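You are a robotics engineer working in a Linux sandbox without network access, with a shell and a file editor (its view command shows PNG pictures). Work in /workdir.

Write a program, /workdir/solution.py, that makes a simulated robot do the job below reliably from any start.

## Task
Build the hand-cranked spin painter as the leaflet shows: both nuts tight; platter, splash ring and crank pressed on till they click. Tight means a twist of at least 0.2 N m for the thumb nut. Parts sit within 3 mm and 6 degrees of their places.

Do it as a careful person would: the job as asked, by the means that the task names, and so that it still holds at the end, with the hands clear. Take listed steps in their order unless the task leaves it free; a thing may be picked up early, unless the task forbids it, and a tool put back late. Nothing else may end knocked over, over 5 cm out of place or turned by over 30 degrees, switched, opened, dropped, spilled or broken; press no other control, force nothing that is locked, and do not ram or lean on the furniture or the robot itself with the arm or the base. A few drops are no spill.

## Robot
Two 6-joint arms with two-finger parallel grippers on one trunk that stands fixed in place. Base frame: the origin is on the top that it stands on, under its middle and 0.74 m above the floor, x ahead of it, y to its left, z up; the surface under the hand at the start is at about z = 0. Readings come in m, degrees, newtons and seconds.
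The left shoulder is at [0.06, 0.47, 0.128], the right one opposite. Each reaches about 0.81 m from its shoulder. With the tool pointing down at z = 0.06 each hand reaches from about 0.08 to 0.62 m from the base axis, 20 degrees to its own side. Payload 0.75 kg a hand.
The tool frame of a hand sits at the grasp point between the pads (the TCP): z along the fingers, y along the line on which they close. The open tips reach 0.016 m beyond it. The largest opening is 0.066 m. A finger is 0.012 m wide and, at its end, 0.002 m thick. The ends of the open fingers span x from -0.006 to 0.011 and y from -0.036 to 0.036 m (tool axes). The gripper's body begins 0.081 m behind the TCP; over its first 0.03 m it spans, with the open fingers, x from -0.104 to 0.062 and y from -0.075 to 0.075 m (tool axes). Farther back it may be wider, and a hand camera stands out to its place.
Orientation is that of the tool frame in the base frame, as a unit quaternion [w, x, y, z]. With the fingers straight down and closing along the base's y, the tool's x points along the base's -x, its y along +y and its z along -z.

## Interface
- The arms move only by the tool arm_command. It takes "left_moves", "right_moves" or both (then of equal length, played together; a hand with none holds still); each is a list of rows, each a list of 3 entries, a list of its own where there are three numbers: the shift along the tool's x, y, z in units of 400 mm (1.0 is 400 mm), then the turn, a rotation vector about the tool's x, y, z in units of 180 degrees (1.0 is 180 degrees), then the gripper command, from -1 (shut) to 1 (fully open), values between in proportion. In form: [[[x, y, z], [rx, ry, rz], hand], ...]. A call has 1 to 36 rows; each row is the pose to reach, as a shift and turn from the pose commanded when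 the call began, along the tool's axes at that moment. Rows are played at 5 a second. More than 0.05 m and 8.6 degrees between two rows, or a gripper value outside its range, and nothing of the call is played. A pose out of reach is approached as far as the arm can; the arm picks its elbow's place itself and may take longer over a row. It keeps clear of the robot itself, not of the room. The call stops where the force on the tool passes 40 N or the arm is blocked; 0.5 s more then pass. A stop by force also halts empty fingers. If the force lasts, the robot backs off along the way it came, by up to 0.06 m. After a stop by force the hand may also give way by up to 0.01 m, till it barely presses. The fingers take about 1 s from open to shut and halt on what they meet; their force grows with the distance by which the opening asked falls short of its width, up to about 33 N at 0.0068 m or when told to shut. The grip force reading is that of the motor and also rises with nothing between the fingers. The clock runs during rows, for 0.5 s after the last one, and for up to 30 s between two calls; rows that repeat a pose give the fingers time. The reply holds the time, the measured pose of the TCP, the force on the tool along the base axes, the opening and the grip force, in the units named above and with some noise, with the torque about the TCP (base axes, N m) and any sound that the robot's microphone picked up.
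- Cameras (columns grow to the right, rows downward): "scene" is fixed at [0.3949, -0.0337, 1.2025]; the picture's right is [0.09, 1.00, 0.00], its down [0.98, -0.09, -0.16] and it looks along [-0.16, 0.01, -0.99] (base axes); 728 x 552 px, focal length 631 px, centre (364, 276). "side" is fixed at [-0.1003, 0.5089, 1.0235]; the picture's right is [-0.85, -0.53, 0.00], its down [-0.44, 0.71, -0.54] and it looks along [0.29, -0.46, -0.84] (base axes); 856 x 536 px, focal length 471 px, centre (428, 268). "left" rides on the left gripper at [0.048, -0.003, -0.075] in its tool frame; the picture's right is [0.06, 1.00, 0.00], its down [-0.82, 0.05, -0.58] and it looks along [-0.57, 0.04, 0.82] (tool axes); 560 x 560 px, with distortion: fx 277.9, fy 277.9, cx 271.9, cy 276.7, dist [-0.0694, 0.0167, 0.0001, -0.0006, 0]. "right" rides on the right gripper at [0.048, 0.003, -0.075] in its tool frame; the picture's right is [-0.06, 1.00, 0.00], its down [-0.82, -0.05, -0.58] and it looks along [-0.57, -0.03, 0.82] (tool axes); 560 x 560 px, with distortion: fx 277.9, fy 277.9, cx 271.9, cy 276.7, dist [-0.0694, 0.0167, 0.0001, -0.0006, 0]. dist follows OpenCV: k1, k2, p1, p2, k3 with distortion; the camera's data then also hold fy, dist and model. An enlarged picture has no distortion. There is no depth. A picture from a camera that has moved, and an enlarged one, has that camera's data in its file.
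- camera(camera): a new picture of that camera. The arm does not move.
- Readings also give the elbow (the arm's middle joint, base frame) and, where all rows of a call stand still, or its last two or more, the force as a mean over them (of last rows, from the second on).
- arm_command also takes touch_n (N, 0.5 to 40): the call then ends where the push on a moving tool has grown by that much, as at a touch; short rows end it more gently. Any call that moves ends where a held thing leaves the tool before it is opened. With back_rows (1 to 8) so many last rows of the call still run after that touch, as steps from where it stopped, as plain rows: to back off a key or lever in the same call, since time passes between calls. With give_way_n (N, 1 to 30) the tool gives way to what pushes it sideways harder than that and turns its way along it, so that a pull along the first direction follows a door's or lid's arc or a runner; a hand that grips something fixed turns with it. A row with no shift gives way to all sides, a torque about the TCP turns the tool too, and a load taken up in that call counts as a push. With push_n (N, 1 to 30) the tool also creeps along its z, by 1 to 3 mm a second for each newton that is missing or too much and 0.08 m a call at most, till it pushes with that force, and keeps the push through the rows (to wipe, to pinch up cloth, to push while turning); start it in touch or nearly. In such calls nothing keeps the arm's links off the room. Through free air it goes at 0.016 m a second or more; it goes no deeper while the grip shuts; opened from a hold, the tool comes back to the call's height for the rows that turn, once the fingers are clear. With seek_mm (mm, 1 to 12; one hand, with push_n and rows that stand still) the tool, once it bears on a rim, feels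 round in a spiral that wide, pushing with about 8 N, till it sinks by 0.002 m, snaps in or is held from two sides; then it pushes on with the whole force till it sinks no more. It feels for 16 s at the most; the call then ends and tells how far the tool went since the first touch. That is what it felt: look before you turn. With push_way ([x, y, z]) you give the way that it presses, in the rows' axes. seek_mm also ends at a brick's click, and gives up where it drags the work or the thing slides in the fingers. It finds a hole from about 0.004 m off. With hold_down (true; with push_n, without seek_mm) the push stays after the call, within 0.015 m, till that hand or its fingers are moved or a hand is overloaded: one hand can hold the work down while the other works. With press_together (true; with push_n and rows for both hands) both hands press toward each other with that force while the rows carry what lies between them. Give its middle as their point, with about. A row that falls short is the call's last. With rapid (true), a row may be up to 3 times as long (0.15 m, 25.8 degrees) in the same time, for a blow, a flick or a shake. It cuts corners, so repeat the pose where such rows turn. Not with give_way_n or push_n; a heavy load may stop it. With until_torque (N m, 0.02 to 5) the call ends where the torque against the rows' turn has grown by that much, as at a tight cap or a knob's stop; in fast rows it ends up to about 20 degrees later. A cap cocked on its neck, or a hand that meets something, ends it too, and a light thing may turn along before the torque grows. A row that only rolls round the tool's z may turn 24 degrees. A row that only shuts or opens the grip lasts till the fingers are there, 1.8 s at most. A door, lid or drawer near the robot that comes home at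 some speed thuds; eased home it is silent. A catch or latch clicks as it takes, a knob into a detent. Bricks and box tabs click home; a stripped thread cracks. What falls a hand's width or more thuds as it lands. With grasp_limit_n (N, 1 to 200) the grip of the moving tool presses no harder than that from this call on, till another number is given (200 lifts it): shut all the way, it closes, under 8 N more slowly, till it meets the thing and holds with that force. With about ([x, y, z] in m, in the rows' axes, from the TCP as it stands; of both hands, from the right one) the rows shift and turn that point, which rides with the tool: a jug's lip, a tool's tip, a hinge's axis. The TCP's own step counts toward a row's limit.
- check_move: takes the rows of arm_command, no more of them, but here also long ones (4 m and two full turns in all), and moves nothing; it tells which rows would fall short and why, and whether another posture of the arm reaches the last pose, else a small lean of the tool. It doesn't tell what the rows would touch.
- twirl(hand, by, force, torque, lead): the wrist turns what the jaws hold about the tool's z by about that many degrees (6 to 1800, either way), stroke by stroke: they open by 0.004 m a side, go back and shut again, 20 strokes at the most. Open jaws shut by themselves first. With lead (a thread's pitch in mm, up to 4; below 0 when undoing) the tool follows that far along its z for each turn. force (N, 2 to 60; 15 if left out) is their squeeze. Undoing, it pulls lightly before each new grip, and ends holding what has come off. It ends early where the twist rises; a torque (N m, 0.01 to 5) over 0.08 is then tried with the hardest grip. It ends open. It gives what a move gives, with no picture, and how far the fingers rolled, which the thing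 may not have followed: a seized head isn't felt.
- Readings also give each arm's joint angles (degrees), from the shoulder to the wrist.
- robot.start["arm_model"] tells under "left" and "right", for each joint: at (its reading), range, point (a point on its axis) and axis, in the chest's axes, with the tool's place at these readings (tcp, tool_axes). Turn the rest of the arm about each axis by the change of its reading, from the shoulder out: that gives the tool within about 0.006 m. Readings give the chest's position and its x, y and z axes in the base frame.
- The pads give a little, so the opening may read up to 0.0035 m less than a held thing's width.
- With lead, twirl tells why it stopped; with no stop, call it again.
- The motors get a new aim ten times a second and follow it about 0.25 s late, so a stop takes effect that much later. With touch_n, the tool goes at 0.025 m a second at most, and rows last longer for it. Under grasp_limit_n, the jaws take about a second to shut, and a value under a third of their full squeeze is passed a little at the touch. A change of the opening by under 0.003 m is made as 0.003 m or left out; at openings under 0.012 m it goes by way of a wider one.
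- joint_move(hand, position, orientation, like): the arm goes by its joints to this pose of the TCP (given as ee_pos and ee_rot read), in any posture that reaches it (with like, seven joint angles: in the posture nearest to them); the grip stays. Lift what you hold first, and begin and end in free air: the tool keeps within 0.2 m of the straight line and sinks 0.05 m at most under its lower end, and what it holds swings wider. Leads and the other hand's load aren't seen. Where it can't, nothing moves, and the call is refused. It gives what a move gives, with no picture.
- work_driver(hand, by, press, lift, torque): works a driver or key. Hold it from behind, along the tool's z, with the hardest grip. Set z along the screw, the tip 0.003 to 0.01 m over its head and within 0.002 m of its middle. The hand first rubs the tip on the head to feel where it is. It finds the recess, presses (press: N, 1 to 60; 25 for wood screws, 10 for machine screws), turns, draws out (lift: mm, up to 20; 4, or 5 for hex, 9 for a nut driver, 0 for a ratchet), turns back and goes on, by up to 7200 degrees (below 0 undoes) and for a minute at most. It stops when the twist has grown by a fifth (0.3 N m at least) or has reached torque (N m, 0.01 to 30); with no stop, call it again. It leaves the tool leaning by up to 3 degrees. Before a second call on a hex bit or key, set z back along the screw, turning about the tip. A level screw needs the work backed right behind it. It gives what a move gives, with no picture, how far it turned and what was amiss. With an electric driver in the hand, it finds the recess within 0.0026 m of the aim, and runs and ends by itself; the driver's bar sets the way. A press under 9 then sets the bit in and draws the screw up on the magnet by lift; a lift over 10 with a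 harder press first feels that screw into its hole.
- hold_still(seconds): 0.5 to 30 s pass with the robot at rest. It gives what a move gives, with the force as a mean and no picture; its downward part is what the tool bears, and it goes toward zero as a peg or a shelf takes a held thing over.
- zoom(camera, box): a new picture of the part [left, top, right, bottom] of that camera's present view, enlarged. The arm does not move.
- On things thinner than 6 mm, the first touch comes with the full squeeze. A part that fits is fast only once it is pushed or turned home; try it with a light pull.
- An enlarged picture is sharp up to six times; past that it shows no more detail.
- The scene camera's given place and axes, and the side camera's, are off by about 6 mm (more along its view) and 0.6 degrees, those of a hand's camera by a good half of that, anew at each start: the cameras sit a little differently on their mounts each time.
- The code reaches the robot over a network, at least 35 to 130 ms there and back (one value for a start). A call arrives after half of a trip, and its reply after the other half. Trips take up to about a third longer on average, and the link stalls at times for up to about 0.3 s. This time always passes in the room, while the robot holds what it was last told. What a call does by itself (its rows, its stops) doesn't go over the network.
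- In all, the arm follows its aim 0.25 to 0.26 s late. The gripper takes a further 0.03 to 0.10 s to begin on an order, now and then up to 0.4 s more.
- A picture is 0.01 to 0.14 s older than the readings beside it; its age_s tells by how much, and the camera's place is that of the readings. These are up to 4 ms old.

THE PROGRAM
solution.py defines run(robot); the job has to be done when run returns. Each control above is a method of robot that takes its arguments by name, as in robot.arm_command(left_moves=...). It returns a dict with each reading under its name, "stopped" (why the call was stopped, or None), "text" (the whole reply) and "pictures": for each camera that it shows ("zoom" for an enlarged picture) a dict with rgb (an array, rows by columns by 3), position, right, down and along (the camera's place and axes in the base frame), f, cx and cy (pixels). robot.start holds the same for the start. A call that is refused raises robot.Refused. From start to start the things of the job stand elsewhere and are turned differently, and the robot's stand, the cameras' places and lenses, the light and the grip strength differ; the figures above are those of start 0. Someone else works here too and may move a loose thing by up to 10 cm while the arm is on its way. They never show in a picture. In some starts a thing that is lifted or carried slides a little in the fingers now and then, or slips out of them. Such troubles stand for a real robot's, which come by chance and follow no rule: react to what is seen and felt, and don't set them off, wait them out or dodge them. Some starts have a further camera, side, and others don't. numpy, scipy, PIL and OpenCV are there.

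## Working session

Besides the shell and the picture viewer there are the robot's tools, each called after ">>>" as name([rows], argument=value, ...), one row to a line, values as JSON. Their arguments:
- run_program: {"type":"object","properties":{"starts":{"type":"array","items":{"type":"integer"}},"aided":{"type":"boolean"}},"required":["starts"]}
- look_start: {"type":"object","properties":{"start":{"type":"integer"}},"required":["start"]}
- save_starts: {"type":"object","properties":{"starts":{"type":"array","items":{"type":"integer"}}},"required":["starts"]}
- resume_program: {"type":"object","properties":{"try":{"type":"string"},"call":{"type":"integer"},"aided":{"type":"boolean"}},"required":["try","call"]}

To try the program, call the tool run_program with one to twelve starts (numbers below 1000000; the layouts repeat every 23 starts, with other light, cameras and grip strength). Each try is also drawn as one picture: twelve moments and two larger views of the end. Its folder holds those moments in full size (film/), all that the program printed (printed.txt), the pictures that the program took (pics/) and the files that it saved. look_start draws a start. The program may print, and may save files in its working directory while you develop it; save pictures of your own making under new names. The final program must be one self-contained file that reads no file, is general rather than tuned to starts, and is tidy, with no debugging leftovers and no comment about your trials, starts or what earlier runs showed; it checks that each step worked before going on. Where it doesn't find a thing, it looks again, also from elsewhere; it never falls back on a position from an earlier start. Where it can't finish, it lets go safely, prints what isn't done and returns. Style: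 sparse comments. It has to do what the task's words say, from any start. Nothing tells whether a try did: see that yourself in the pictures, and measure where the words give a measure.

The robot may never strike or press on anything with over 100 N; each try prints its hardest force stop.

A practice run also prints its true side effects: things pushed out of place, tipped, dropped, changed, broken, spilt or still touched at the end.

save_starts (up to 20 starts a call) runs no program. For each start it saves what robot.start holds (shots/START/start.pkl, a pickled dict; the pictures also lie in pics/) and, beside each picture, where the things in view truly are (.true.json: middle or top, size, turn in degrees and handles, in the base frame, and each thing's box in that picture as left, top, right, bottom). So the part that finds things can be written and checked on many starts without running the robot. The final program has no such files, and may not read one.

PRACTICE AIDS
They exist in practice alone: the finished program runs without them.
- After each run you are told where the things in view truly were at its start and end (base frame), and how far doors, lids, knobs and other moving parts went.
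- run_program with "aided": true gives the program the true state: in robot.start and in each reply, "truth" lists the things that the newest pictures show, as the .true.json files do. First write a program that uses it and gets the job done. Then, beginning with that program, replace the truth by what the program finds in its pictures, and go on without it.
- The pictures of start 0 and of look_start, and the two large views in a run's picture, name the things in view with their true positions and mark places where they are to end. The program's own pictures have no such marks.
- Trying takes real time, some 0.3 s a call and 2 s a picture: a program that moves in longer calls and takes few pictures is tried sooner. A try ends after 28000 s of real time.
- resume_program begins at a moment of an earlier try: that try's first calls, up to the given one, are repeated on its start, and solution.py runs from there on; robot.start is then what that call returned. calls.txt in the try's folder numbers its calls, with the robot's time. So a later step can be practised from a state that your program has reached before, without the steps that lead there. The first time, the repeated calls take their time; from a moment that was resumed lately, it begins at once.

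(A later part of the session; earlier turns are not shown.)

```bash
cd /workdir; cat src/i_hands.py src/h_survey.py
```

```text
# ---------------------------------------------------------------- handling parts

def equivalent(kind, goal, T):
    """The pose nearest to T in which a part looks as it does at the goal."""
    D = inv(goal) @ T
    angle = np.arctan2(D[1, 0] - D[0, 1], D[0, 0] + D[1, 1])
    return goal @ turn(2, angle - wrap(angle, kind.period) if kind.period else angle)


def excess(kind, T, goal):
    """How far the highest point of a part at T stands over where it would at the goal."""
    return (apply(T, kind.hull) - apply(equivalent(kind, goal, T), kind.hull))[:, 2].max()


class Handling(Survey):
    """Takes parts, carries them and lets them go."""

    def __init__(self, robot):
        super().__init__(robot)
        self.held = self.hold = self.grip = self.pinch = None

    @property
    def carried(self):
        """The pose of the part in the hand."""
        return self.active.tool() @ self.hold

    def close_up(self, kind, T, margin):
        points = apply(T, kind.hull)
        middle = (points.min(0) + points.max(0)) / 2
        return self.hand_view(self.active, middle, norm(points - middle).max() + margin)

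    def inspect(self, part):
        """Measures a loose part from close by; one that isn't there is forgotten."""
        kind, others = part.kind, self.room.solids(part)
        picture = self.close_up(kind, part.T, 12 * MM)
        fits = [judge(kind, part.T, picture, 8 * MM, others)]
        if kind in self.upset or fits[0][1] < 0.55:
            fits += [judge(kind, T, picture, 6 * MM, others) for T in lookalikes(kind, part.T, picture)]
        best = max(fits, key=lambda fit: fit[1] * (fit[2] > 0.2 or fit[1] > 0.7) - 0.1 * (fit is not fits[0]))
        deeper = judge(kind, best[0], picture, 3 * MM, others, 6 * MM)
        T, edges, colour = deeper if deeper[1] > best[1] + 0.12 else best
        dbg('inspect', kind.name, pose(T), '%.2f %.2f' % (edges, colour), '%.2f' % fits[0][1], len(fits))
        if edges < (0.42 if colour > 0.2 else 0.7):
            self.room.parts.remove(part)
            self.missed.append(part)
            raise Failed(f"the {kind.name} was not where it had been seen")
        if best is not fits[0]:
            part.T, part.score = T, 2.5
            raise Failed(f"the {kind.name} lies otherwise than it had seemed")
        part.T, part.score = equivalent(kind, T, part.T), max(part.score, 1.0)

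    def approach(self, point, at, within=0.6 * MM):
        """Lowers a frame on the tool to a point in ever shorter steps, on a slant that turns no joint back."""
        arm, outward = self.active, self.active.outward(point)
        for attempt in range(3):
            slant = 0.15 * outward - 0.1 * np.sign(arm.slack[0]) * np.cross(UP, outward)
            if attempt:
                arm.glide(point + 12 * MM * (UP + slant), at)
            for _ in range(14):
                height = (arm.tool() @ at)[2, 3] - point[2]
                if height > 3.5 * MM and arm.force[2] > 9:
                    raise Failed("the hand met something on its way down")
                if height < 0.8 * MM or arm.force[2] > 9:
                    break
                height = max(0.0, height - np.clip(0.4 * height, 2.2 * MM, 20 * MM))
                arm.glide(point + height * UP + min(height, 15 * MM) * slant, at)
                dbg('   approach', ((arm.tool() @ at)[:3, 3] - point) / MM, arm.force)
            if norm((arm.tool() @ at)[:2, 3] - point[:2]) < within:
                break

    def lower(self, point, step, force=4.0):
        """Lowers the held part to a point, or until it bears on something."""
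        arm, free = self.active, np.clip(self.active.force[2], -1, 2)
        for _ in range(int(abs(self.carried[2, 3] - point[2]) / step) + 5):
            height = self.carried[2, 3] - point[2]
            if height < 0.6 * MM or arm.force[2] > free + force:
                break
            arm.glide(point + max(0.0, height - step) * UP, self.hold)
            dbg('   lower', (self.carried[:3, 3] - point) / MM, arm.force)

    def lift(self, height):
        arm = self.active
        top = (arm.tool() @ PINCH)[:3, 3] + height * UP
        if arm.force[2] > 5 or arm.adrift:
            arm.relax()
        try:
            arm.glide(top, PINCH)
        except Failed:
            arm.travel([self.room.via(arm, arm.q, arm.tool()[2, 3] + height, None)])

    def take(self, plan):
        arm, part = plan.arm, plan.part
        kind, G = part.kind, inv(part.T) @ plan.pick.tool
        rise = pick_rise(kind, part.T, G)
        self.go(arm, plan.pick.hover, plan.grip.opening)
        self.inspect(part)
        if norm(difference(part.T @ G, arm.tool())[3:]) > 2 * DEG:
            self.go(arm, arm.joints(shift(z=rise) @ part.T @ G))
        self.approach((part.T @ G @ PINCH)[:3, 3], PINCH, 1.5 * MM)
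        arm.play([arm.aim] * 3, -1.0, grasp_limit_n=plan.grip.force)
        dbg('grasp width', arm.width, plan.grip.width, arm.reply[arm.side + '_grasp_force'])
        if not plan.grip.fits(arm.width):
            arm.play([arm.aim] * 2, arm.opening(min(arm.width + 12 * MM, Arm.OPEN)))
            raise Failed(f"the fingers missed the {kind.name}")
        self.room.parts.remove(part)
        self.held, self.grip, self.hold = part, plan.grip, inv(arm.tool()) @ part.T
        self.pinch = (G @ PINCH)[:3, 3]
        if plan.grip.faces is not None:
            normal = self.hold[:3, :3] @ plan.grip.faces
            self.hold = nudge(PINCH, [0, 0, 0, *np.cross(normal, [0, np.sign(normal[1]), 0])]) @ self.hold
        self.hold[1, 3] -= apply(self.hold, self.pinch)[1]
        self.lift(max(rise, self.room.rise(part, part.T)))
        if not self.feel():
            raise Failed(f"the {kind.name} is not seen in the fingers")

    def feel(self):
        """Measures how the part lies in the fingers, and tells whether the picture showed it."""
        arm, kind = self.active, self.held.kind
        if not self.grip.fits(arm.width):
            raise Failed(f"the {kind.name} has left the fingers")
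        picture = self.close_up(kind, self.carried, 8 * MM)
        tool, fits = arm.tool(picture.joints), []
        pivot = frame(tool[:3, :3], apply(tool @ self.hold, self.pinch))
        spin = 3 * DEG * (kind.period > 0)
        for slide, swing in ((2 * MM, 3 * DEG), (5 * MM, 8 * DEG), (10 * MM, 20 * DEG)):
            spread = [slide, 2 * MM, slide, 3 * DEG, swing, spin]
            fits.append(match(kind.solids, tool @ self.hold, picture, spread, pivot))
            if fits[-1][1] > 0.6:
                break
        T, score = max(fits, key=lambda fit: fit[1] - 0.1 * (fit is not fits[0]))
        dbg('feel', kind.name, six(difference(inv(tool) @ T, self.hold)), '%.2f' % score, 'width', arm.width)
        seen = score > (0.35 if T is fits[0][0] else 0.48)
        if seen:
            self.hold = inv(tool) @ T
        return seen

    def carry(self, goal, tool, rise, within):
        """Brings the held part down over a pose, with the tool about as planned. Returns that pose."""
        arm, kind = self.active, self.held.kind
        for k in range(4):
            goal = equivalent(kind, goal, tool @ self.hold)
            off = difference(shift(z=rise) @ goal, self.carried)
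            dbg('   carry', six(off))
            if k and norm(off[3:]) < within:
                break
            hover = shift(z=rise) @ goal @ inv(self.hold)
            higher = shift(*12 * MM * (UP + 0.15 * arm.outward(goal[:3, 3]))) @ hover
            self.go(arm, arm.joints(hover), load=placed(kind.solids, self.hold), by=arm.joints(higher))
            self.feel()
        return goal

    def release(self, T, rise):
        arm, part = self.active, self.held
        arm.play([arm.aim] * 2, arm.opening(self.grip.opening))
        part.T, self.held = T, None
        self.room.parts.append(part)
        self.lift(rise)

    def set_down(self, goal, tool):
        goal = self.carry(goal, tool, HOVER, 2 * DEG)
        self.approach(goal[:3, 3] + 3 * MM * UP, self.hold, 3 * MM)
        self.lower(goal[:3, 3] - MM * UP, 2.5 * MM, 2.5)
        goal[:2, 3] = self.carried[:2, 3]
        self.release(goal, pick_rise(self.held.kind, goal, inv(self.hold)))

    def free_hand(self):
        """Lifts the hand clear, and puts what it still holds back where it was, or on a free spot."""
        arm, part, room = self.active, self.held, self.room
        if part or arm and arm.tool()[2, 3] < 0.15:
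            self.lift(room.rise(part, self.carried) if part else HOVER)
        if not part or arm.width < 0.8 * MM:
            self.held = None
            return None
        with contextlib.suppress(Failed):
            self.feel()
        spots = [flat(*spot, 0.0, yaw_of(self.carried)) for spot in free_spots(room, [arm], part)]
        for T in [part.T] * bool(part.T[2, 3] < 0.015) + spots:
            options = stances(arm, spun(T, part.kind.period) @ inv(self.hold), HOVER)
            if stance := best_stance(room, arm, options, self.grip.opening, room.obstacles(), 60):
                return self.set_down(T, stance.tool)
        raise Failed(f"there is no place to put the {part.kind.name} down")


# ---------------------------------------------------------------- surveying the table

class Survey:
    """Calibrates the arms and keeps track of where the parts are."""

    # Hand poses for the left arm: place, yaw, pitch and roll. The right arm mirrors them.
    HIGH_VIEWS = [(0.30, 0.30, 0.18, 30, 0, 0), (0.30, 0.28, 0.17, 120, -10, 0), (0.22, 0.12, 0.2, 40, -20, 0)]
    LOW_VIEWS = [(0.19, 0.17, 0.14, 150, 0, 15), (0.16, 0.07, 0.14, 60, 20, 0), (0.18, 0.0, 0.135, 0, -10, -12),
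                 (0.28, 0.02, 0.14, 100, 0, 0), (0.32, 0.25, 0.14, -50, 5, 10)]

    def __init__(self, robot):
        self.robot = robot
        self.arms = {side: Arm(robot, side) for side in ("left", "right")}
        self.fixed = {camera: Picture(data, camera) for camera, data in robot.start["pictures"].items()
                      if camera not in self.arms}
        self.calibration = Calibration(self.arms, self.fixed)
        self.room = Room(self.arms.values())
        self.tones, self.active, self.upset, self.missed = {}, None, set(), []

    @property
    def work(self):
        return [part for part in self.room.parts if part.fitted]

    def part(self, kind):
        parts = [part for part in self.room.parts if part.kind is kind]
        return max(parts, key=lambda part: (part.fitted, part.score), default=None)

    def go(self, arm, goal, width=None, load=(), by=None):
        if not reachable(goal):
            raise Failed("a pose is out of reach")
        if self.active not in (None, arm):
            self.park()
        self.active = arm
        grip = None if width is None else arm.opening(width)
        stops = [goal] if by is None or not reachable(by) else [by, goal]
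        reply = arm.travel(self.room.route(arm, stops[0], max(arm.width, width or 0), load) + stops[1:], grip)
        if reply["stopped"] or norm(arm.tool()[:3, 3] - arm.tool(goal)[:3, 3]) > 0.025:
            arm.adrift = True
            raise Failed("the arm did not get where it was sent")

    @staticmethod
    def parked(arm):
        return arm.joints(tool_pose((0.36, 0.88 * arm.shoulder[1], 0.24), 0))

    def park(self):
        if self.active:
            self.go(self.active, self.parked(self.active), Arm.OPEN)
            self.active = None

    def fixed_view(self, camera, box=None):
        if box is None:
            data = self.robot.camera(camera=camera)["pictures"][camera]
        else:
            data = self.robot.zoom(camera=camera, box=[int(b) for b in box])["pictures"]["zoom"]
        picture = Picture(data, camera)
        picture.T, picture.table = self.calibration.pose(picture), self.tones.get(camera)
        picture.masks = placed([solid for arm in self.arms.values() for solid in arm.solids()], inv(picture.T))
        return picture

    def overview(self):
        """Whole and enlarged views of the work area from the fixed cameras."""
        pictures = [self.fixed_view(camera) for camera in self.fixed]
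        area = np.mgrid[-0.05:0.66:0.03, -0.62:0.56:0.03, 0:1].reshape(3, -1).T
        for whole in list(pictures):
            uv = whole.project(area)
            uv = uv[whole.inside(uv)]
            low, size = uv.min(0), np.ptp(uv, axis=0)
            count = 3 if whole.source == "scene" else 2
            for corner in itertools.product(np.linspace(0, 1 - 1.2 / count, count), repeat=2):
                tile = low + size * corner, low + size * np.add(corner, 1.2 / count)
                if np.all((uv > tile[0]) & (uv < tile[1]), 1).mean() > 0.04:
                    pictures.append(self.fixed_view(whole.source, np.concatenate(tile)))
        return pictures

    def hand_view(self, arm, target=None, radius=0.0):
        """A picture from the hand's camera, enlarged to this radius round a target."""
        box = None
        if target is not None:
            whole = arm.lens
            whole.T = arm.camera()
            half = np.clip(whole.f * radius / norm(target - whole.eye), whole.size[0] / 12, whole.size[0] / 2)
            middle = np.clip(whole.project(target), half, whole.size - half)
            box = *(middle - half), *(middle + half)
        picture = arm.look(box)
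        picture.table = self.tones.get(arm.side)
        return picture

    def tour(self, arm, views):
        side, pictures = np.sign(arm.shoulder[1]), []
        for x, y, z, yaw, pitch, roll in views:
            T = tool_pose((x, side * y, z), -side * yaw * DEG, pitch * DEG) @ turn(0, side * roll * DEG)
            q = arm.joints(T)
            if reachable(q) and self.room.clearance(arm, q, Arm.OPEN, self.room.obstacles()) > 0.02:
                with contextlib.suppress(Failed):
                    self.go(arm, q, Arm.OPEN)
                    arm.play([arm.aim])
                    pictures.append(self.hand_view(arm))
        return pictures

    def calibrate(self, pictures):
        for picture in pictures:
            self.calibration.add(picture)
        agreed = self.calibration.solve()
        for picture in pictures:
            picture.T = self.calibration.pose(picture)
        return agreed

    def set_tones(self, pictures):
        for source in {picture.source for picture in pictures} - set(self.tones):
            self.tones[source] = np.median([table_tone(picture) for picture in pictures if picture.source == source
                                            and picture.f < 1.2 * min(p.f for p in pictures if p.source == source)], 0)
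        for picture in pictures:
            picture.table = self.tones[picture.source]

    def prepare(self):
        for arm in self.arms.values():
            arm.travel([self.parked(arm)], 1.0)
        pictures = self.overview()
        self.set_tones(pictures)
        self.calibrate(pictures)
        self.room.leaflet = find_leaflet(pictures[:len(self.fixed)])
        for arm, views in itertools.product(self.arms.values(), (self.HIGH_VIEWS, self.LOW_VIEWS)):
            toured = self.tour(arm, views)
            agreed = self.calibrate(toured)
            pictures += toured
        self.park()
        if min(agreed.values()) < 4:
            raise Failed("the arms could not be calibrated")
        for picture in pictures:
            picture.T = self.calibration.pose(picture)
        self.set_tones(pictures)
        self.calibration.views.clear()
        self.take_stock(pictures, [*KIT, WASHER_REST])
        self.search(KIT)
        if any(self.part(kind) is None for kind in (BASE, BRIDGE)):
            raise Failed("the base or the bridge plate is not found")
        self.part(BASE).fitted = True
        if self.part(BRIDGE).support:
            self.room.parts.append(Part(BRIDGE_REST, shift(z=-self.part(BRIDGE).T[2, 3]) @ self.part(BRIDGE).T, 9.0))

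    def take_stock(self, pictures, kinds):
        """Adds the parts that these pictures show; where two claim one spot, the larger and surer one stays."""
        screens = [solid for part in self.work for solid in part.solids]
        seen = ranked([s for picture in pictures for s in sightings(picture, kinds, self.upset, screens)])
        seen = [Part(*s) for s in seen if s[2] > 0.42]
        for part, missed in itertools.product(seen, self.missed):
            part.score *= 0.55 if part.kind is missed.kind and norm((part.T - missed.T)[:3, 3]) < 15 * MM else 1.0
        claims = sorted(self.room.parts + seen, key=lambda part: (not part.fitted, -part.score * part.kind.radius ** 0.2))
        taken, kept = self.room.taken(), []
        for part in claims:
            outline = part.footprint
            if not part.fitted:
                if any(overlap(outline, other) > 0.6 for other in taken) or any(
                        overlap(outline, theirs) > (0.05 if part.kind is other.kind else 0.3)
                        for other, theirs in kept if not stacked(part, other)):
                    continue
                if part.support and part.kind is not BRIDGE and not any(
                        other.kind is part.support and overlap(outline, other.footprint) > 0.5 for other in claims):
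                    continue
            kept.append((part, outline))
        self.room.parts = [part for part, _ in kept]
        self.room.spread += [part.T[1, 3] for part in self.room.parts if part.score > SURE]

    def outlooks(self):
        """Pictures of the table from ever more places."""
        self.park()
        yield self.overview()
        for arm in self.arms.values():
            yield self.tour(arm, [(0.3, 0.16, 0.24, 0, 0, 0)]) + self.overview()
        for arm, bearing in itertools.product(self.arms.values(), range(-25, 110, 32)):
            ahead = np.array([np.cos(bearing * DEG), -np.sin(bearing * DEG)])
            yield self.tour(arm, [(*(abs(arm.shoulder[:2]) + out * ahead), 0.2, bearing, pitch, 0)
                                  for out, pitch in ((0.28, -35), (0.44, -10))])

    def search(self, wanted, sure=SURE):
        """Looks until so many parts of each kind are known with some certainty."""
        def missing():
            return [kind for kind, count in wanted.items()
                    if sum(part.kind is kind and part.score > sure for part in self.room.parts) < count]

        outlooks = self.outlooks()
        while missing() and (pictures := next(outlooks, None)) is not None:
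            self.take_stock(pictures, [*missing(), WASHER_REST])
```

```bash
cd /workdir; cat src/a_core.py src/a_solids.py src/d_fit.py
```

```text
"""Builds the spin painter in the order of its leaflet.

The arms and cameras are first calibrated on the table's texture. Each part is
then found by fitting its shape to pictures, measured again in the hand, fitted,
and checked before the next one is fetched. Units: metres and radians.
"""
import collections
import contextlib
import copy
import functools
import itertools

import cv2
import numpy as np
from numpy.linalg import inv
from scipy.sparse.csgraph import dijkstra
from scipy.spatial import ConvexHull
from scipy.spatial.transform import Rotation

MM = 1e-3
DEG = np.pi / 180
UP = np.array([0.0, 0.0, 1.0])


class Failed(Exception):
    """A step did not work."""


TROUBLES = Failed, ValueError, cv2.error


# ---------------------------------------------------------------- geometry

def shift(x=0.0, y=0.0, z=0.0):
    T = np.eye(4)
    T[:3, 3] = x, y, z
    return T


def turn(axis, angle):
    """Rotation about axis 0, 1 or 2; a stack of them for an array of angles."""
    T = np.zeros(np.shape(angle) + (4, 4))
    i, j = (axis + 1) % 3, (axis + 2) % 3
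    T[..., 3, 3] = T[..., axis, axis] = 1
    T[..., i, i] = T[..., j, j] = np.cos(angle)
    T[..., j, i] = np.sin(angle)
    T[..., i, j] = -np.sin(angle)
    return T


def frame(R, p):
    T = np.eye(4)
    T[:3, :3], T[:3, 3] = R, p
    return T


def twist(v):
    return frame(cv2.Rodrigues(np.array(v[3:6], float))[0], v[:3])


def rotvec(T):
    return Rotation.from_matrix(T[:3, :3]).as_rotvec()


def difference(goal, T):
    """Shift and turn from a pose to a goal, in the base's axes."""
    return np.r_[goal[:3, 3] - T[:3, 3], rotvec(goal @ inv(T))]


def apply(T, points):
    return np.asarray(points) @ T[:3, :3].T + T[:3, 3]


def flat(x, y, z=0.0, yaw=0.0):
    return shift(x, y, z) @ turn(2, yaw)


def yaw_of(T):
    return np.arctan2(T[1, 0], T[0, 0])


def wrap(angle, period=2 * np.pi):
    return (angle + period / 2) % period - period / 2


def norm(v):
    return np.linalg.norm(v, axis=-1)


def unit(v):
    return v / np.maximum(norm(v), 1e-12)[..., None]


def tool_pose(p, yaw, pitch=0.0):
    """Fingers down, camera looking towards yaw, fingers leaning that way by pitch."""
    return flat(*p, yaw) @ turn(1, np.pi - pitch)


class Picture:
    """A picture with its lens and the camera's pose."""

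    def __init__(self, data, source):
        self.source, self.rgb = source, data["rgb"]
        self.f, self.centre = data["f"], np.array([data["cx"], data["cy"]]) - 0.5
        self.dist = np.array(data.get("dist", np.zeros(5)), float)
        self.size = np.array(self.rgb.shape[1::-1])
        axes = np.array([data["right"], data["down"], data["along"]]).T
        self.given = frame(Rotation.from_matrix(axes).as_matrix(), data["position"])
        self.T, self.joints, self.table, self.masks = self.given, None, None, []

    def tones(self):
        return cv2.GaussianBlur(np.log(self.rgb.astype(np.float32) + 20), (0, 0), 0.7)

    @property
    def blinds(self):
        """The robot's own pieces that stand in the view."""
        return placed(self.masks, self.T)

    @property
    def eye(self):
        return self.T[:3, 3]

    def project(self, points):
        Y = (points - self.eye) @ self.T[:3, :3]
        x, y = np.moveaxis(Y[..., :2] / np.maximum(Y[..., 2:], 1e-3), -1, 0)
        k1, k2, p1, p2 = self.dist[:4]
        r = np.minimum(x * x + y * y, 3)
        g = 1 + k1 * r + k2 * r * r
        return self.centre + self.f * np.stack([x * g + 2 * p1 * x * y + p2 * (r + 2 * x * x),
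                                                y * g + 2 * p2 * x * y + p1 * (r + 2 * y * y)], -1)

    def rays(self, uv):
        """Directions, in the camera's frame, of these pixels."""
        n = (np.reshape(uv, (-1, 1, 2)) - self.centre) / self.f
        n = cv2.undistortPointsIter(n, np.eye(3), self.dist, None, None, (3, 20, 1e-9))
        return np.c_[n[:, 0], np.ones(len(n))]

    def ground(self, uv, z=0.0):
        return on_plane(self.T, self.rays(uv), z)

    def inside(self, uv, margin=3):
        return np.all((uv > margin) & (uv < self.size - 1 - margin), -1)


def on_plane(T, rays, z=0.0):
    d = rays @ T[:3, :3].T
    return T[:3, 3] + d * ((z - T[2, 3]) / np.minimum(d[:, 2], -1e-3))[:, None]


def sample(image, uv):
    grid = np.reshape(uv, (len(uv), -1, 2)).astype(np.float32)
    out = cv2.remap(image, grid, None, cv2.INTER_LINEAR, borderMode=cv2.BORDER_REPLICATE)
    return out.reshape(np.shape(uv)[:-1] + image.shape[2:])



# ---------------------------------------------------------------- solids

def circle(radius, n=None):
    a = np.linspace(0, 2 * np.pi, (n or int(np.clip(3 * radius, 20, 96))) + 1)
    return radius * np.c_[np.cos(a), np.sin(a)]


def polygon(radius, sides, phase=0.0):
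    """A regular outline with its flats at this radius, in pieces of about 2 mm."""
    a = np.linspace(0, 2 * np.pi, sides + 1) + phase * DEG
    corners = radius / np.cos(np.pi / sides) * np.c_[np.cos(a), np.sin(a)]
    pieces = int(norm(corners[1] - corners[0]) / 2.3)
    return np.concatenate([np.linspace(p, q, pieces, False) for p, q in zip(corners, corners[1:])] + [corners[:1]])


def loop(outline, z):
    points = np.c_[outline, np.full(len(outline), z)]
    return np.stack([points[:-1], points[1:]], 1)


def line(a, b, n):
    points = np.linspace(a, b, n + 1)
    return np.stack([points[:-1], points[1:]], 1)


def teeth(count, tip):
    """Flanks of a gear's teeth, the first tooth along x."""
    widths = (1.2, 1.4, 1.2, 0.5) if count < 20 else (2.0, 1.75, 1.3, 0.6)
    flank = np.c_[tip - np.array([4.6, 3.2, 1.7, 0.1]), widths]
    tooth = np.concatenate([loop(flank, 0), loop(flank * (1, -1), 0), loop([[tip, -0.4], [tip, 0.4]], 0)])
    return np.concatenate([apply(turn(2, 2 * np.pi * k / count), tooth) for k in range(count)])


class Solid:
    """A piece of a shape: its edges, what it hides and how far points are from it."""

    SKIN = 0.2 * MM
    at = np.eye(4)

    def moved(self, T):
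        other = copy.copy(self)
        other.at = T @ self.at
        return other

    def edges(self, eye):
        return apply(self.at, self.own_edges(apply(inv(self.at), eye)))

    def own_edges(self, eye):
        return self.lines

    def showing(self, *loops):
        """The same solid, with only these outlines (mm), each at its height, for edges."""
        self.lines = np.concatenate([loop(outline, z) for outline, z in loops]) * MM
        return self

    def hides(self, points, eye):
        back = inv(self.at)
        start = apply(back, points)
        return self.crosses(start, apply(back, eye) - start)

    def distance(self, points):
        return self.gap(apply(inv(self.at), points))


class Round(Solid):
    """A cylinder about z, in mm; it may be bored, bevelled at the top, or toothed."""

    def __init__(self, radius, low, high, bore=0.0, bevel=0.0, x=0.0, count=0):
        self.at, self.toothed = shift(x * MM), count > 0
        self.radius, self.low, self.high, self.bore, self.bevel = np.array([radius, low, high, bore, bevel]) * MM
        if count:
            lines = [teeth(count, radius) + (0, 0, high)]
        else:
            lines = [loop(circle(radius), z) for z in (low, high - bevel)]
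        if bevel:
            lines.append(loop(circle(radius - bevel), high))
        if bore:
            lines += [loop(circle(bore), z) for z in (low, high)]
        self.lines = np.concatenate(lines) * MM
        self.core = np.concatenate([loop(circle(bore + (radius - bore) * k, 12), low + (high - low) * h)[:, 0]
                                    for k, h in ((0.4, 0.9), (0.65, 0.5))]) * MM
        self.hull = np.concatenate([loop(circle(radius), z)[::2, 0] for z in
                                    np.linspace(low, high, 2 + int((high - low) / 12))]) * MM

    def own_edges(self, eye):
        away = norm(eye[:2])
        if self.toothed or self.high - self.low < 5 * MM or away < 1.5 * self.radius:
            return self.lines
        n = 1 + int((self.high - self.low) / (1.5 * MM))
        sides = [self.radius * np.array([np.cos(a), np.sin(a)])
                 for a in np.arctan2(eye[1], eye[0]) + np.array([-1, 1]) * np.arccos(self.radius / away)]
        return np.concatenate([self.lines] + [line([*p, self.low], [*p, self.high - self.bevel], n) for p in sides])

    def crosses(self, start, way):
        ends = np.array([[self.low + self.SKIN], [self.high - self.bevel - self.SKIN]])
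        t = np.sort(np.clip((ends - start[:, 2]) / (way[:, 2] + 1e-12), 0, 1), 0)
        p, d = start[:, :2], way[:, :2]
        nearest = np.clip(-(p * d).sum(1) / ((d * d).sum(1) + 1e-12), t[0], t[1])
        r = norm(p + d * np.stack([nearest, t[0], t[1]])[..., None])
        outer = self.radius - (5.5 * MM if self.toothed else self.SKIN)
        return (t[1] > t[0]) & (r[0] < outer) & (r[1:].max(0) > self.bore + self.SKIN)

    def gap(self, points):
        r, z = norm(points[..., :2]), points[..., 2]
        across = np.maximum(r - self.radius, self.bore - r) if self.bore else r - self.radius
        along = np.maximum(self.low - z, z - self.high)
        return np.hypot(across.clip(0), along.clip(0)) + np.maximum(across, along).clip(max=0)


class Convex(Solid):
    """The hull of some corners, in mm."""

    def __init__(self, corners):
        self.hull = np.array(corners) * MM
        self.planes = np.unique(ConvexHull(self.hull).equations.round(7), axis=0)

    def crosses(self, start, way):
        slope = way @ self.planes[:, :3].T + 1e-12
        t = -(start @ self.planes[:, :3].T + self.planes[:, 3] + self.SKIN) / slope
        return np.where(slope < 0, t, 0).max(1).clip(0) < np.where(slope > 0, t, 1).min(1).clip(max=1)

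    def gap(self, points):
        beyond = points @ self.planes[:, :3].T + self.planes[:, 3]
        return beyond.max(-1)


class Block(Convex):
    """A box between two corners, in mm, with round holes (x, radius) along its middle."""

    def __init__(self, low, high, holes=()):
        corners = np.array(list(itertools.product(*zip(low, high))), float)
        super().__init__(corners)
        self.lines = np.concatenate(
            [line(a, b, int(np.clip(norm(a - b) / 2.5, 3, 40))) for a, b in itertools.combinations(corners, 2)
             if np.count_nonzero(a - b) == 1] +
            [loop(circle(r) + (x, 0), high[2]) for x, r in holes]) * MM
        shares = np.array(list(itertools.product(np.linspace(0.1, 0.9, 8), (0.2, 0.5, 0.8), [0.8])))
        self.core = (corners[0] + (corners[-1] - corners[0]) * shares) * MM
        self.hull = self.lines[::2, 0]


def box(low, high):
    return Convex(list(itertools.product(*zip(low, high))))


def placed(solids, T):
    return [solid.moved(T) for solid in solids]


def hull(solids):
    return np.concatenate([apply(solid.at, solid.hull) for solid in solids])


def in_sight(picture, points, solids):
    seen = picture.inside(picture.project(points)) & ((points - picture.eye) @ picture.T[:3, 2] > 0.02)
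    for solid in solids:
        if seen.any():
            seen[seen] = ~solid.hides(points[seen], picture.eye)
    return seen


# ---------------------------------------------------------------- fitting shapes to pictures

def outline(solids, picture, others=()):
    """The pieces of edge that a picture shows, with their pixels and normals there."""
    pieces = np.concatenate([solid.edges(picture.eye) for solid in solids])
    pieces = pieces[in_sight(picture, pieces.mean(1), [*solids, *others, *picture.blinds])]
    ends = picture.project(pieces)
    return pieces.mean(1), unit(ends[:, 1] - ends[:, 0])[:, ::-1] * (1, -1)


def nudge(pivot, step):
    return pivot @ twist(step) @ inv(pivot)


def pixel_shifts(picture, points, pivot, spread):
    uv = picture.project(points)
    return uv, np.array([picture.project(apply(nudge(pivot, row), points)) - uv
                         for row in np.diag(1e-3 * spread)]) * 1e3


def contrast(across, along):
    return np.maximum(across - along, 0) / (across + along + 0.07 ** 2)


def search(solids, T, picture, pivot, spread, others=()):
    """Tries a grid of small moves about the pivot. Returns the best pose, and the grid's steps in pixels and as moves."""
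    points, normals = outline(placed(solids, T), picture, others)
    if len(points) < 10:
        return T, 0.0, spread
    every = 1 + len(points) // 160
    uv, shifts = pixel_shifts(picture, points[::every], pivot, spread)
    reach, cell = norm(shifts).mean(1), 1.0
    while np.prod(2 * np.floor(reach / cell) + 1) > 2500:
        cell *= 1.15
    counts = np.floor(reach / cell)
    grid = np.stack(np.meshgrid(*[np.arange(-n, n + 1) / max(n, 1) for n in counts]), -1).reshape(-1, 6)
    room = np.abs(shifts).sum(0) + 4 * cell
    low = np.maximum((uv - room).min(0), 0).astype(int)
    crop = picture.tones[low[1]:int((uv + room)[:, 1].max()), low[0]:int((uv + room)[:, 0].max())]
    if min(crop.shape[:2]) < 4 * cell:
        return T, 0.0, spread
    crop = cv2.resize(crop, None, fx=1 / cell, fy=1 / cell, interpolation=cv2.INTER_AREA)
    gx, gy = cv2.Sobel(crop, -1, 1, 0, scale=0.25), cv2.Sobel(crop, -1, 0, 1, scale=0.25)
    xx, xy, yy = (gx * gx).sum(2), (gx * gy).sum(2), (gy * gy).sum(2)
    angles = np.arange(8, dtype=np.float32)[:, None, None] * np.pi / 8
    across = (xx + yy + (xx - yy) * np.cos(2 * angles)) / 2 + xy * np.sin(2 * angles)
    maps = contrast(across, xx + yy - across) * np.minimum(0.6 + across ** 2 / (across ** 2 + 0.002), 1.4)
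    bins = np.round(np.arctan2(*normals[::every].T[::-1]) * 8 / np.pi).astype(int) % 8
    at = ((uv - low + 0.5 + np.tensordot(grid, shifts, 1)) / cell).astype(int)
    scores = maps[bins, at[..., 1].clip(0, len(xx) - 1), at[..., 0].clip(0, xx.shape[1] - 1)].mean(1)
    scores *= 1 - 0.04 * (grid ** 2).sum(1)
    return nudge(pivot, grid[scores.argmax()] * spread) @ T, cell, spread / np.maximum(counts, 1)


def nearest_edges(picture, uv, normals, window):
    """How far along each normal the likeliest edge lies, and how clear it is."""
    steps = np.arange(-window - 1, window + 1.01, 0.25)
    spots = uv[:, None] + steps[:, None] * normals[:, None]
    a, b, c = (sample(picture.tones, spots + k * normals[:, None, ::-1] * (1, -1)) for k in (-1, 0, 1))
    across = norm((a + b + c)[:, 8:] - (a + b + c)[:, :-8]) ** 2 / 9
    peak = np.pad((across[:, 1:-1] >= across[:, 2:]) & (across[:, 1:-1] >= across[:, :-2]), ((0, 0), (1, 1)))
    clear = peak * contrast(across, norm(a - c)[:, 4:-4] ** 2) * np.exp(-(steps[4:-4] / window) ** 2)
    return steps[4:-4][clear.argmax(1)], clear.max(1)


def refine(solids, T, pictures, pivot, spread, others=(), windows=(4, 3, 2, 2)):
    """Draws the shape's edges onto the pictures'. Returns the pose and the share of edges that were met."""
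    x, start = np.zeros(6), T
    for window in windows:
        rows = []
        for picture in pictures:
            points, normals = outline(placed(solids, T), picture, others)
            if len(points) >= 10:
                uv, shifts = pixel_shifts(picture, points, pivot, spread)
                rows.append(((shifts * normals).sum(2).T, *nearest_edges(picture, uv, normals, window)))
        if not rows:
            return start, 0.0
        J, gaps, clear = map(np.concatenate, zip(*rows))
        weighted = J.T * clear / (1 + (2.5 * gaps / window) ** 2) * min(1, 100 / len(gaps))
        x += np.linalg.solve(weighted @ J + 4 * np.eye(6), weighted @ gaps - 4 * x)
        T = nudge(pivot, x * spread) @ start
    return T, clear.mean()


def match(solids, T, picture, spread, pivot=None, others=()):
    """Finds a shape within `spread` (three shifts, three turns about the pivot) of a pose."""
    spread = steps = np.array(spread, float)
    fits = []
    for stage in range(5):
        at = shift(*T[:3, 3]) if pivot is None else pivot
        T, cell, steps = search(solids, T, picture, at, np.minimum(steps * (2 if stage == 1 else 1), spread), others)
        if stage:
            fits.append(refine(solids, T, [picture], at, spread, others))
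            if cell < 3 or fits[-1][1] > 0.72:
                break
    return max(fits, key=lambda fit: fit[1])
```

```bash
cd /workdir; cat src/f_find.py src/b_arm.py
```

```text
# ---------------------------------------------------------------- finding parts

# Brightness, red over green and green over blue, as logarithms against the table: middle and tolerance.
PAINTS = {
    "table": ((-0.1, 0.0, 0.0), (0.7, 0.1, 0.12)),
    "white": ((0.1, -0.15, -0.26), (0.7, 0.13, 0.15)),
    "cream": ((0.1, -0.13, -0.22), (0.7, 0.13, 0.13)),
    "black": ((-1.1, -0.11, -0.2), (0.85, 0.14, 0.17)),
    "sheen": ((-0.6, -0.14, -0.25), (1.1, 0.14, 0.18)),
    "brown": ((-0.65, 0.05, -0.13), (0.55, 0.13, 0.13)),
    "brass": ((-0.2, 0.03, 0.5), (0.9, 0.3, 0.36)),
    "yellow": ((-0.25, 0.0, 0.95), (0.8, 0.22, 0.5)),
    "red": ((-0.55, 0.72, -0.25), (0.8, 0.35, 0.25)),
    "blue": ((-0.75, -0.47, -0.57), (0.9, 0.28, 0.28)),
    "pink": ((-0.2, 0.33, -0.42), (0.8, 0.27, 0.22)),
    "green": ((-0.6, -0.42, 0.15), (0.9, 0.28, 0.28)),
}
WORK_AREA = np.array([[-0.14, -0.76], [0.74, 0.62]])


def table_tone(picture):
    spots = np.mgrid[0:0.5:0.01, -0.5:0.5:0.01, 0:1].reshape(3, -1).T
    tones = sample(picture.tones, picture.project(spots[in_sight(picture, spots, picture.blinds)]))
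    return np.median(tones[(tones[:, 0] - tones[:, 2] > 0.15) & (tones[:, 1] > np.log(80))], 0)


def painted(picture, paint, points=None):
    """Where a picture has a paint's colour: at these points, or as a mask."""
    tones = picture.tones if points is None else sample(picture.tones, picture.project(points))
    middle, tolerance = np.float32(PAINTS[paint])
    mix = np.float32([[1 / 3, 1, 0], [1 / 3, -1, 1], [1 / 3, 0, -1]])
    return ((((tones - picture.table) @ mix - middle) / tolerance) ** 2).sum(-1) < 1


def colour_share(kind, T, picture, others=()):
    points = np.concatenate([apply(T @ solid.at, solid.core) for solid in kind.coloured])
    seen = in_sight(picture, points, [*others, *picture.blinds, *placed(kind.solids[len(kind.coloured):], T) * (kind is CRANK)])
    return max(painted(picture, paint, points[seen]).mean() for paint in kind.paints) if seen.sum() > 3 else 0.0


def patches(mask, least):
    contours, nesting = cv2.findContours(mask.astype(np.uint8), cv2.RETR_CCOMP, cv2.CHAIN_APPROX_SIMPLE)
    return [c for k, c in enumerate(contours) if nesting[0, k, 3] < 0 and cv2.contourArea(c) > least]


def blobs(picture, paint):
    """Outlines of the patches of a paint, and of the lumps into which they part at their necks."""
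    mask = cv2.morphologyEx(painted(picture, paint).astype(np.uint8), cv2.MORPH_OPEN, np.ones((2, 2), np.uint8))
    wholes = patches(mask, 30)
    depth = cv2.distanceTransform(cv2.fillPoly(mask, wholes, 1), cv2.DIST_L2, 5)
    found = [cv2.convexHull(c).astype(np.float32) for c in wholes]
    for neck in (2, 4, 8, 14, 24, 40):
        lumps = patches(depth > neck, neck)
        for whole in wholes:
            own = [c for c in lumps if cv2.pointPolygonTest(whole, c[0, 0].tolist(), False) >= 0]
            if len(own) > 1:
                found += [cv2.convexHull(np.float32(c + circle(neck, 12)).reshape(-1, 2)) for c in own]
        wholes = lumps
    return found


def centroid(polygon):
    m = cv2.moments(polygon)
    return np.array([m["m10"], m["m01"]]) / max(m["m00"], 1e-9)


def guesses(kind, rests, blob, picture):
    """Poses in which a part would look about like this patch of colour."""
    area, middle = cv2.contourArea(blob), centroid(blob)
    found = []
    for rest in rests:
        points = apply(rest, kind.coloured_hull)
        height = points[:, 2].mean()
        spot = picture.ground(middle, height)[0] * (1, 1, 0)
        if np.any(spot[:2] < WORK_AREA[0]) or np.any(spot[:2] > WORK_AREA[1]):
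            continue
        span = kind.period if upright(rest) else 2 * np.pi
        trials = []
        for yaw in np.arange(0, span, 7.5 * DEG) if span > np.pi / 4 else [0.0]:
            T = shift(*spot) @ turn(2, yaw) @ shift(*-points.mean(0)[:2])
            shape = cv2.convexHull(picture.project(apply(T, points)).astype(np.float32))
            own, off = cv2.contourArea(shape), middle - centroid(shape)
            if not 0.15 < area / (own + 1) < 4:
                break
            both = cv2.intersectConvexConvex(shape + np.float32(off), blob)[0]
            T[:2, 3] += (spot - picture.ground(middle - off, height)[0])[:2]
            trials.append((both / (own + area - both), T @ rest))
        found += [trial for k, trial in enumerate(trials)
                  if trial[0] >= max(0.45, trials[k - 1][0], trials[(k + 1) % len(trials)][0])]
    found.sort(key=lambda trial: -trial[0])
    return [T for share, T in found[:6] if share > found[0][0] - 0.15]


def upright(T):
    return T[2, 2] > 0.97


def judge(kind, T, picture, reach, others=(), depth=0.0):
    """Fits a resting part near a pose. Returns the pose and how well its edges and its colour agree, from 0 to 1."""
    swing = kind.period / 2 if upright(T) and kind.period < 2 else (10 if kind.radius > 0.1 else 16) * DEG
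    T, edges = match(kind.solids, T, picture, [reach, reach, depth, 0, 0, swing], others=others)
    return T, edges, colour_share(kind, T, picture, others)


def sightings(picture, kinds, upset, screens):
    found = {paint: blobs(picture, paint) for paint in {paint for kind in kinds for paint in kind.paints}}
    for kind in kinds:
        for blob in itertools.chain(*map(found.get, kind.paints)):
            for guess in guesses(kind, kind.rests + kind.falls * (kind in upset), blob, picture):
                whole = in_sight(picture, apply(guess, kind.coloured_hull), [*screens, *picture.blinds]).mean()
                sharp = 2 * kind.radius * picture.f / norm(guess[:3, 3] - picture.eye)
                if whole > 0.7 and sharp > 13:
                    T, edges, colour = judge(kind, guess, picture, 4 * MM + 0.12 * kind.radius)
                    score = edges * min(1.0, colour / 0.7)
                    if score > 0.3:
                        yield kind, T, score * min(1.0, sharp / 30)


def lookalikes(kind, T, picture):
    """All resting poses in which a part covers the same spot of a picture as it does at T."""
    middle = kind.hull.mean(0)
    uv = picture.project(apply(T, middle))
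    for rest in kind.rests + kind.falls:
        for yaw in np.arange(0, kind.period or 1 if upright(rest) else 2 * np.pi, 24 * DEG):
            turned = apply(turn(2, yaw) @ rest, middle)
            yield flat(*picture.ground(uv, turned[2])[0] - turned, yaw) @ rest


def alike(kind, a, b):
    turned = wrap(yaw_of(a) - yaw_of(b), kind.period) if kind.period > np.pi / 4 else 0
    return norm(a[:3, 3] - b[:3, 3]) < 7 * MM and a[:3, 2] @ b[:3, 2] > 0.9 and abs(turned) < 20 * DEG


def ranked(seen):
    """The sightings, best first, each scored together with those that agree with it."""
    scored = []
    for kind, T, score in seen:
        support = sorted((s for other, U, s in seen if other is kind and alike(kind, T, U)), reverse=True)
        scored.append((kind, T, score + 0.25 * sum(support[1:4])))
    return sorted(scored, key=lambda sighting: -sighting[2])


def find_leaflet(pictures):
    """The foot of the leaflet: the pose at which the pictures show the sheet's outline, with paper inside it."""
    sheet = apply(turn(1, 30 * DEG), np.mgrid[0:1, -0.2:0.201:0.02, 0.01:0.3:0.02].reshape(3, -1).T)

    def merit(T, picture):
        points = apply(T, sheet)
        seen = in_sight(picture, points, picture.blinds)
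        paper = (painted(picture, "white", points) * 1.0 - painted(picture, "table", points)) @ seen / len(sheet)
        return refine(LEAFLET, T, [picture], T, np.array([0.01, 0.01, 0, 0, 0, DEG]))[1] * seen.mean() + 0.4 * paper

    starts = np.mgrid[0.4:0.66:0.05, -0.3:0.25:0.06, 0:1].reshape(3, -1).T
    fits = [match(LEAFLET, shift(*start), pictures[0], [0.035, 0.04, 0, 0, 0, 4 * DEG])[0] for start in starts]
    return max(fits, key=lambda T: sum(merit(T, picture) for picture in pictures))

# ---------------------------------------------------------------- arms

PINCH = shift(3.5 * MM, 0, 16.5 * MM)
FINGER = [Convex([(-2, -0.5, 18), (10, -0.5, 19), (-2, 2.5, 17), (10, 2.5, 18),
                  (-23, 7, -55), (28, 7, -55), (-23, 33, -55), (28, 33, -55)]),
          box((-23, 6, -90), (34, 45, -50))]
HAND = [box((-36, -76, -150), (36, 76, -80)), box((-115, -30, -170), (64, 30, -80)),
        box((30, -22, -90), (64, 22, -70)), Round(45, -240, -140)]
UPPER_ARM, FOREARM = box((-15, -50, 0), (60, 50, 300)), Round(38, -40, 300)


def fingers(width):
    """Both fingers, in the tool's frame."""
    one = placed(FINGER, shift(y=width / 2))
    return one + placed(one, np.diag([1.0, -1.0, 1.0, 1.0]))


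def reachable(q):
    return np.isfinite(q).all()


class Arm:
    """One arm. Joint vectors are as the motors read them; poses are the true ones."""

    UPPER, FORE, HAND = np.array([0.0595, 0.0, 0.3]), 0.3, 0.1997
    OPEN = 0.066
    LOW = np.array([-170, -95, 8, -170, 15, -168]) * DEG
    HIGH = np.array([170, 66, 170, 170, 120, 168]) * DEG
    STIFFNESS = np.array([55, 265, 240, 65, 70, 10])
    PROBES = np.r_[np.zeros((1, 6)), 1e-5 * np.eye(6)]
    CUBE = np.array(list(itertools.product(np.linspace(-1, 1, 9), repeat=3)))

    def __init__(self, robot, side):
        self.robot, self.side = robot, side
        model = robot.start["arm_model"][side]
        self.shoulder = np.round(np.add(model["point"][1], robot.start["chest position"]), 3)
        s = np.sign(model["axis"][0][2])
        self.signs = np.array([s, 1, 1, s, 1, s])
        self.error, self.sounds = np.zeros(20), []
        self.read(robot.start)
        self.aim, self.grip, self.adrift = self.q.copy(), 1.0, True
        self.slack = np.zeros(6)
        self.lens = Picture(robot.start["pictures"][side], side)
        self.mount = inv(self.chain(self.q)[-1]) @ self.lens.given

    def chain(self, q):
        """Frames of shoulder, elbow, wrist and tool."""
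        q = np.asarray(q)
        shoulder = shift(*self.shoulder) @ turn(2, q[..., 0]) @ turn(1, q[..., 1])
        elbow = shoulder @ shift(*self.UPPER) @ turn(1, q[..., 2])
        wrist = elbow @ shift(z=self.FORE) @ turn(2, q[..., 3]) @ turn(1, q[..., 4])
        return shoulder, elbow, wrist, wrist @ turn(2, q[..., 5]) @ shift(z=self.HAND)

    def solve(self, T):
        """Joints of the ideal arm for poses; not a number where there are none."""
        w = T[..., :3, 3] - self.HAND * T[..., :3, 2] - self.shoulder
        a, d = norm(self.UPPER), norm(w)
        d = np.where((d > 0.05) & (d < a + self.FORE), d, np.nan)
        bend = np.arctan2(self.UPPER[0], self.UPPER[2])
        q1 = np.arctan2(w[..., 1], w[..., 0])
        q2 = np.arccos(w[..., 2] / d) - np.arccos((a * a + d * d - self.FORE ** 2) / (2 * a * d)) - bend
        q3 = np.arccos((d * d - a * a - self.FORE ** 2) / (2 * a * self.FORE)) + bend
        R = turn(1, -q2 - q3) @ turn(2, -q1) @ T
        return np.stack([q1, q2, q3, np.arctan2(R[..., 1, 2], R[..., 0, 2]),
                         np.arccos(R[..., 2, 2].clip(-1, 1)), np.arctan2(R[..., 2, 1], -R[..., 2, 0])], -1)

    @staticmethod
    def levers(q):
        """How gravity bears on shoulder, elbow and wrist."""
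        hand = np.sin(q[..., 1] + q[..., 2] + q[..., 4])
        fore = np.sin(q[..., 1] + q[..., 2]) + hand / 3
        return np.stack([0 * hand, 1.5 * np.sin(q[..., 1] + 0.2) + fore, fore, 0 * hand, hand, 0 * hand], -1)

    def bias(self, q, error=None):
        """What the joints truly stand at beyond their readings: offsets and sag."""
        e = self.error if error is None else error
        return e[:6] + self.levers(q) * (0, e[12], e[13], 0, e[14], 0)

    def friction(self, q):
        """How far an aim must lead its joint before that moves."""
        return ((0.3, 0.33, 0.55, 0.07, 0.1, 0.2) + self.levers(q) * (0, 0.21, 0, 0, 0, 0)) * DEG

    def lead(self, q, way):
        return q + np.sign(way) * self.friction(q) - self.levers(q) * (0, 0.68, 0.73, 0, 0, 0) * DEG

    def strain(self):
        """How far each aim leads its joint now, within the joint's friction."""
        return np.clip(self.aim - self.lead(self.q, 0), -self.friction(self.q), self.friction(self.q))

    def stand(self, error=None):
        """How the arm's foot sits differently from its model."""
        e = self.error if error is None else error
        return shift(*self.shoulder) @ twist([*e[15:], 0]) @ shift(*-self.shoulder)

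    def tool(self, q=None, error=None):
        q = self.q if q is None else q
        return self.stand(error) @ self.chain(q + self.bias(q, error))[-1]

    def camera(self, q=None, error=None):
        e = self.error if error is None else error
        return self.tool(q, e) @ twist(e[6:12]) @ self.mount

    def joints(self, T):
        """Readings at which the tool truly has these poses; not a number where it cannot."""
        q = self.solve(inv(self.stand()) @ T)
        q = q - self.bias(q - self.error[:6])
        return np.where(self.allows(q)[..., None], q, np.nan)

    def allows(self, q):
        return np.all((q > self.LOW) & (q < self.HIGH), -1)

    def shoulder_room(self, q):
        """How far the hand is from the zone round the shoulder that the robot refuses to enter."""
        knuckles = apply(self.chain(q)[-1], [(0, -0.04, -0.11), (0, 0.04, -0.11)]) - (*self.shoulder[:2], 0.105)
        return norm(knuckles.clip((-1, -1, 0))).min() - 0.146

    def read(self, reply):
        self.reply = reply
        w, x, y, z = reply[self.side + "_ee_rot"]
        T = frame(Rotation.from_quat([x, y, z, w]).as_matrix(), reply[self.side + "_ee_pos"])
        q = np.delete(reply[self.side + "_joint angles"], 2) * self.signs * DEG
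        F = self.chain(q + self.PROBES)[-1]
        J = (F[1:, :3, 3] - F[0, :3, 3]).T / 1e-5
        # The place is read more finely than the angles, so it corrects them.
        self.q = q + J.T @ np.linalg.solve(J @ J.T + 0.01 * np.eye(3), T[:3, 3] - F[0, :3, 3])
        self.width = reply[self.side + "_grip_width"]
        self.force = np.array(reply.get(self.side + "_mean force", reply[self.side + "_force"]))
        self.sounds += [reply["heard"]] if "heard" in reply else []
        self.twist = -T[:3, 2] @ reply[self.side + "_ft_torque"]
        return reply

    def play(self, path, grip=None, **options):
        """Sends the motors' aims through these joint vectors, one a row."""
        if not reachable(path):
            raise Failed("a pose is out of reach")
        self.grip = self.grip if grip is None else grip
        aim, q = self.aim, self.q
        for k in range(0, len(path), 36):
            rows = [[(D[:3, 3] / 0.4).tolist(), (rotvec(D) / np.pi).tolist(), float(self.grip)]
                    for D in inv(self.chain(self.aim)[-1]) @ self.chain(path[k:k + 36])[-1]]
            reply = self.read(self.robot.arm_command(**{self.side + "_moves": rows}, **options))
            self.aim = np.array(path[k:k + 36][-1])
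            short = "out of reach" in reply["text"]
            if reply["stopped"] or short:
                self.aim, self.adrift = self.q.copy(), True
                if short:
                    raise Failed("the arm fell short of a pose")
                if "left the tool" in reply["text"]:
                    raise Failed("the part slipped out of the fingers")
                break
        band, moved = self.friction(self.q), self.q - q
        expected = np.where(abs(moved) > 0.15 * DEG, np.sign(moved) * band,
                            np.clip(self.slack + self.aim - aim - moved, -band, band))
        self.slack = (expected + self.strain()) / 2
        return reply

    def rows(self, waypoints, last, step=0.035, angle=7.5 * DEG):
        """Joint vectors from `last` through the waypoints, a row apart."""
        if not reachable(waypoints):
            raise Failed("a pose is out of reach")
        path = []
        for q in waypoints:
            F = self.chain(np.linspace(last, q, 9))[-1]
            metres = 8 * norm(np.diff(F[:, :3, 3], axis=0)).max()
            turned = 8 * max(norm(rotvec(inv(a) @ b)) for a, b in zip(F, F[1:]))
            n = int(np.ceil(max(metres / step, turned / angle, 1e-6)))
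            path += list(np.linspace(last, q, n + 1)[1:])
            last = q
        return path

    def anchor(self):
        """Makes the aim known again after a call was cut short."""
        if self.adrift:
            self.aim, self.adrift = self.lead(self.q, 0), False
            T = self.chain(self.aim)[-1]
            self.read(self.robot.joint_move(hand=self.side, position=T[:3, 3].tolist(),
                                            orientation=np.roll(Rotation.from_matrix(T[:3, :3]).as_quat(), 1).tolist()))
            self.slack = self.strain()

    def travel(self, waypoints, grip=None):
        self.anchor()
        aims, way = [], np.zeros(6)
        for last, q in zip([self.q, *waypoints], waypoints):
            way = np.where(abs(q - last) > 0.05 * DEG, q - last, way)
            aims.append(self.lead(q, way))
        reply = self.play(self.rows(aims, self.aim), grip)
        self.slack = self.strain()
        return reply

    def rates(self, at):
        """How a frame on the tool moves with the joints, and the joints with a pure shift of the aim."""
        true, ideal = (np.array([difference(T, F[0]) for T in F[1:]]).T / 1e-5
                       for F in (self.tool(self.q + self.PROBES) @ at, self.chain(self.q + self.PROBES)[-1]))
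        return true, np.linalg.inv(ideal)[:, :3]

    def shifted(self, shifts):
        """Aims that keep the present one's orientation, which the robot follows only in coarse steps."""
        return self.solve(np.array([shift(*d) for d in shifts]) @ self.chain(self.aim)[-1])

    def glide(self, goal, at):
        """Brings a frame that rides with the tool to a point, allowing for the slack of each joint."""
        J, per_shift = self.rates(at)
        best = wanted = goal - (self.tool() @ at)[:3, 3]
        band = self.friction(self.q)
        for span in (9 * MM, 2 * MM, 0.5 * MM):
            shifts = best + span * self.CUBE
            pull = self.slack + shifts @ per_shift.T
            misses = (pull - pull.clip(-band, band)) @ J[:3].T - wanted
            best = shifts[(norm(misses * (1, 1, 0.4)) ** 2 + (shifts - wanted) ** 2 @ (0.008, 0.008, 0.001)).argmin()]
        self.play(self.shifted(np.linspace(0, best, 2 + int(norm(best) / 0.012))[1:]))

    def relax(self):
        """Stops pushing on whatever the tool has met."""
        self.anchor()
        self.play(np.linspace(self.aim, self.lead(self.q, 0), 5)[1:])

    def roll(self, to, step, **options):
        """Turns the last joint alone, by a step a row."""
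        rows = 2 + int(abs(to - self.aim[5]) / step)
        return self.play(np.linspace(self.aim, [*self.aim[:5], to], rows)[1:], **options)

    def give(self, at, force):
        """How far the joints yield when a frame on the tool pushes with this force."""
        return self.rates(at)[0][:3].T @ force / self.STIFFNESS

    def bear(self, q, at, force):
        """Aims at which the joints stand at q while a frame on the tool pushes with this force."""
        give = self.give(at, force)
        return self.lead(q, np.where(abs(give) > 0.1 * DEG, give, 0)) + give

    def outward(self, point):
        return unit((point - self.shoulder) * (1, 1, 0))

    def opening(self, width):
        return float(np.clip(2 * width / self.OPEN - 1, -1, 1))

    def solids(self):
        shoulder, elbow, _, tool = self.stand() @ np.array(self.chain(self.q + self.bias(self.q)))
        return [UPPER_ARM.moved(shoulder), FOREARM.moved(elbow), *placed(HAND + fingers(self.width), tool)]

    def look(self, box=None):
        if box is None:
            data = self.robot.camera(camera=self.side)["pictures"][self.side]
        else:
            data = self.robot.zoom(camera=self.side, box=[int(b) for b in box])["pictures"]["zoom"]
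        picture = Picture(data, self.side)
        picture.joints = self.solve(picture.given @ inv(self.mount))
        picture.masks = placed(fingers(self.width), inv(twist(self.error[6:12]) @ self.mount))
        picture.T = self.camera(picture.joints)
        return picture
```

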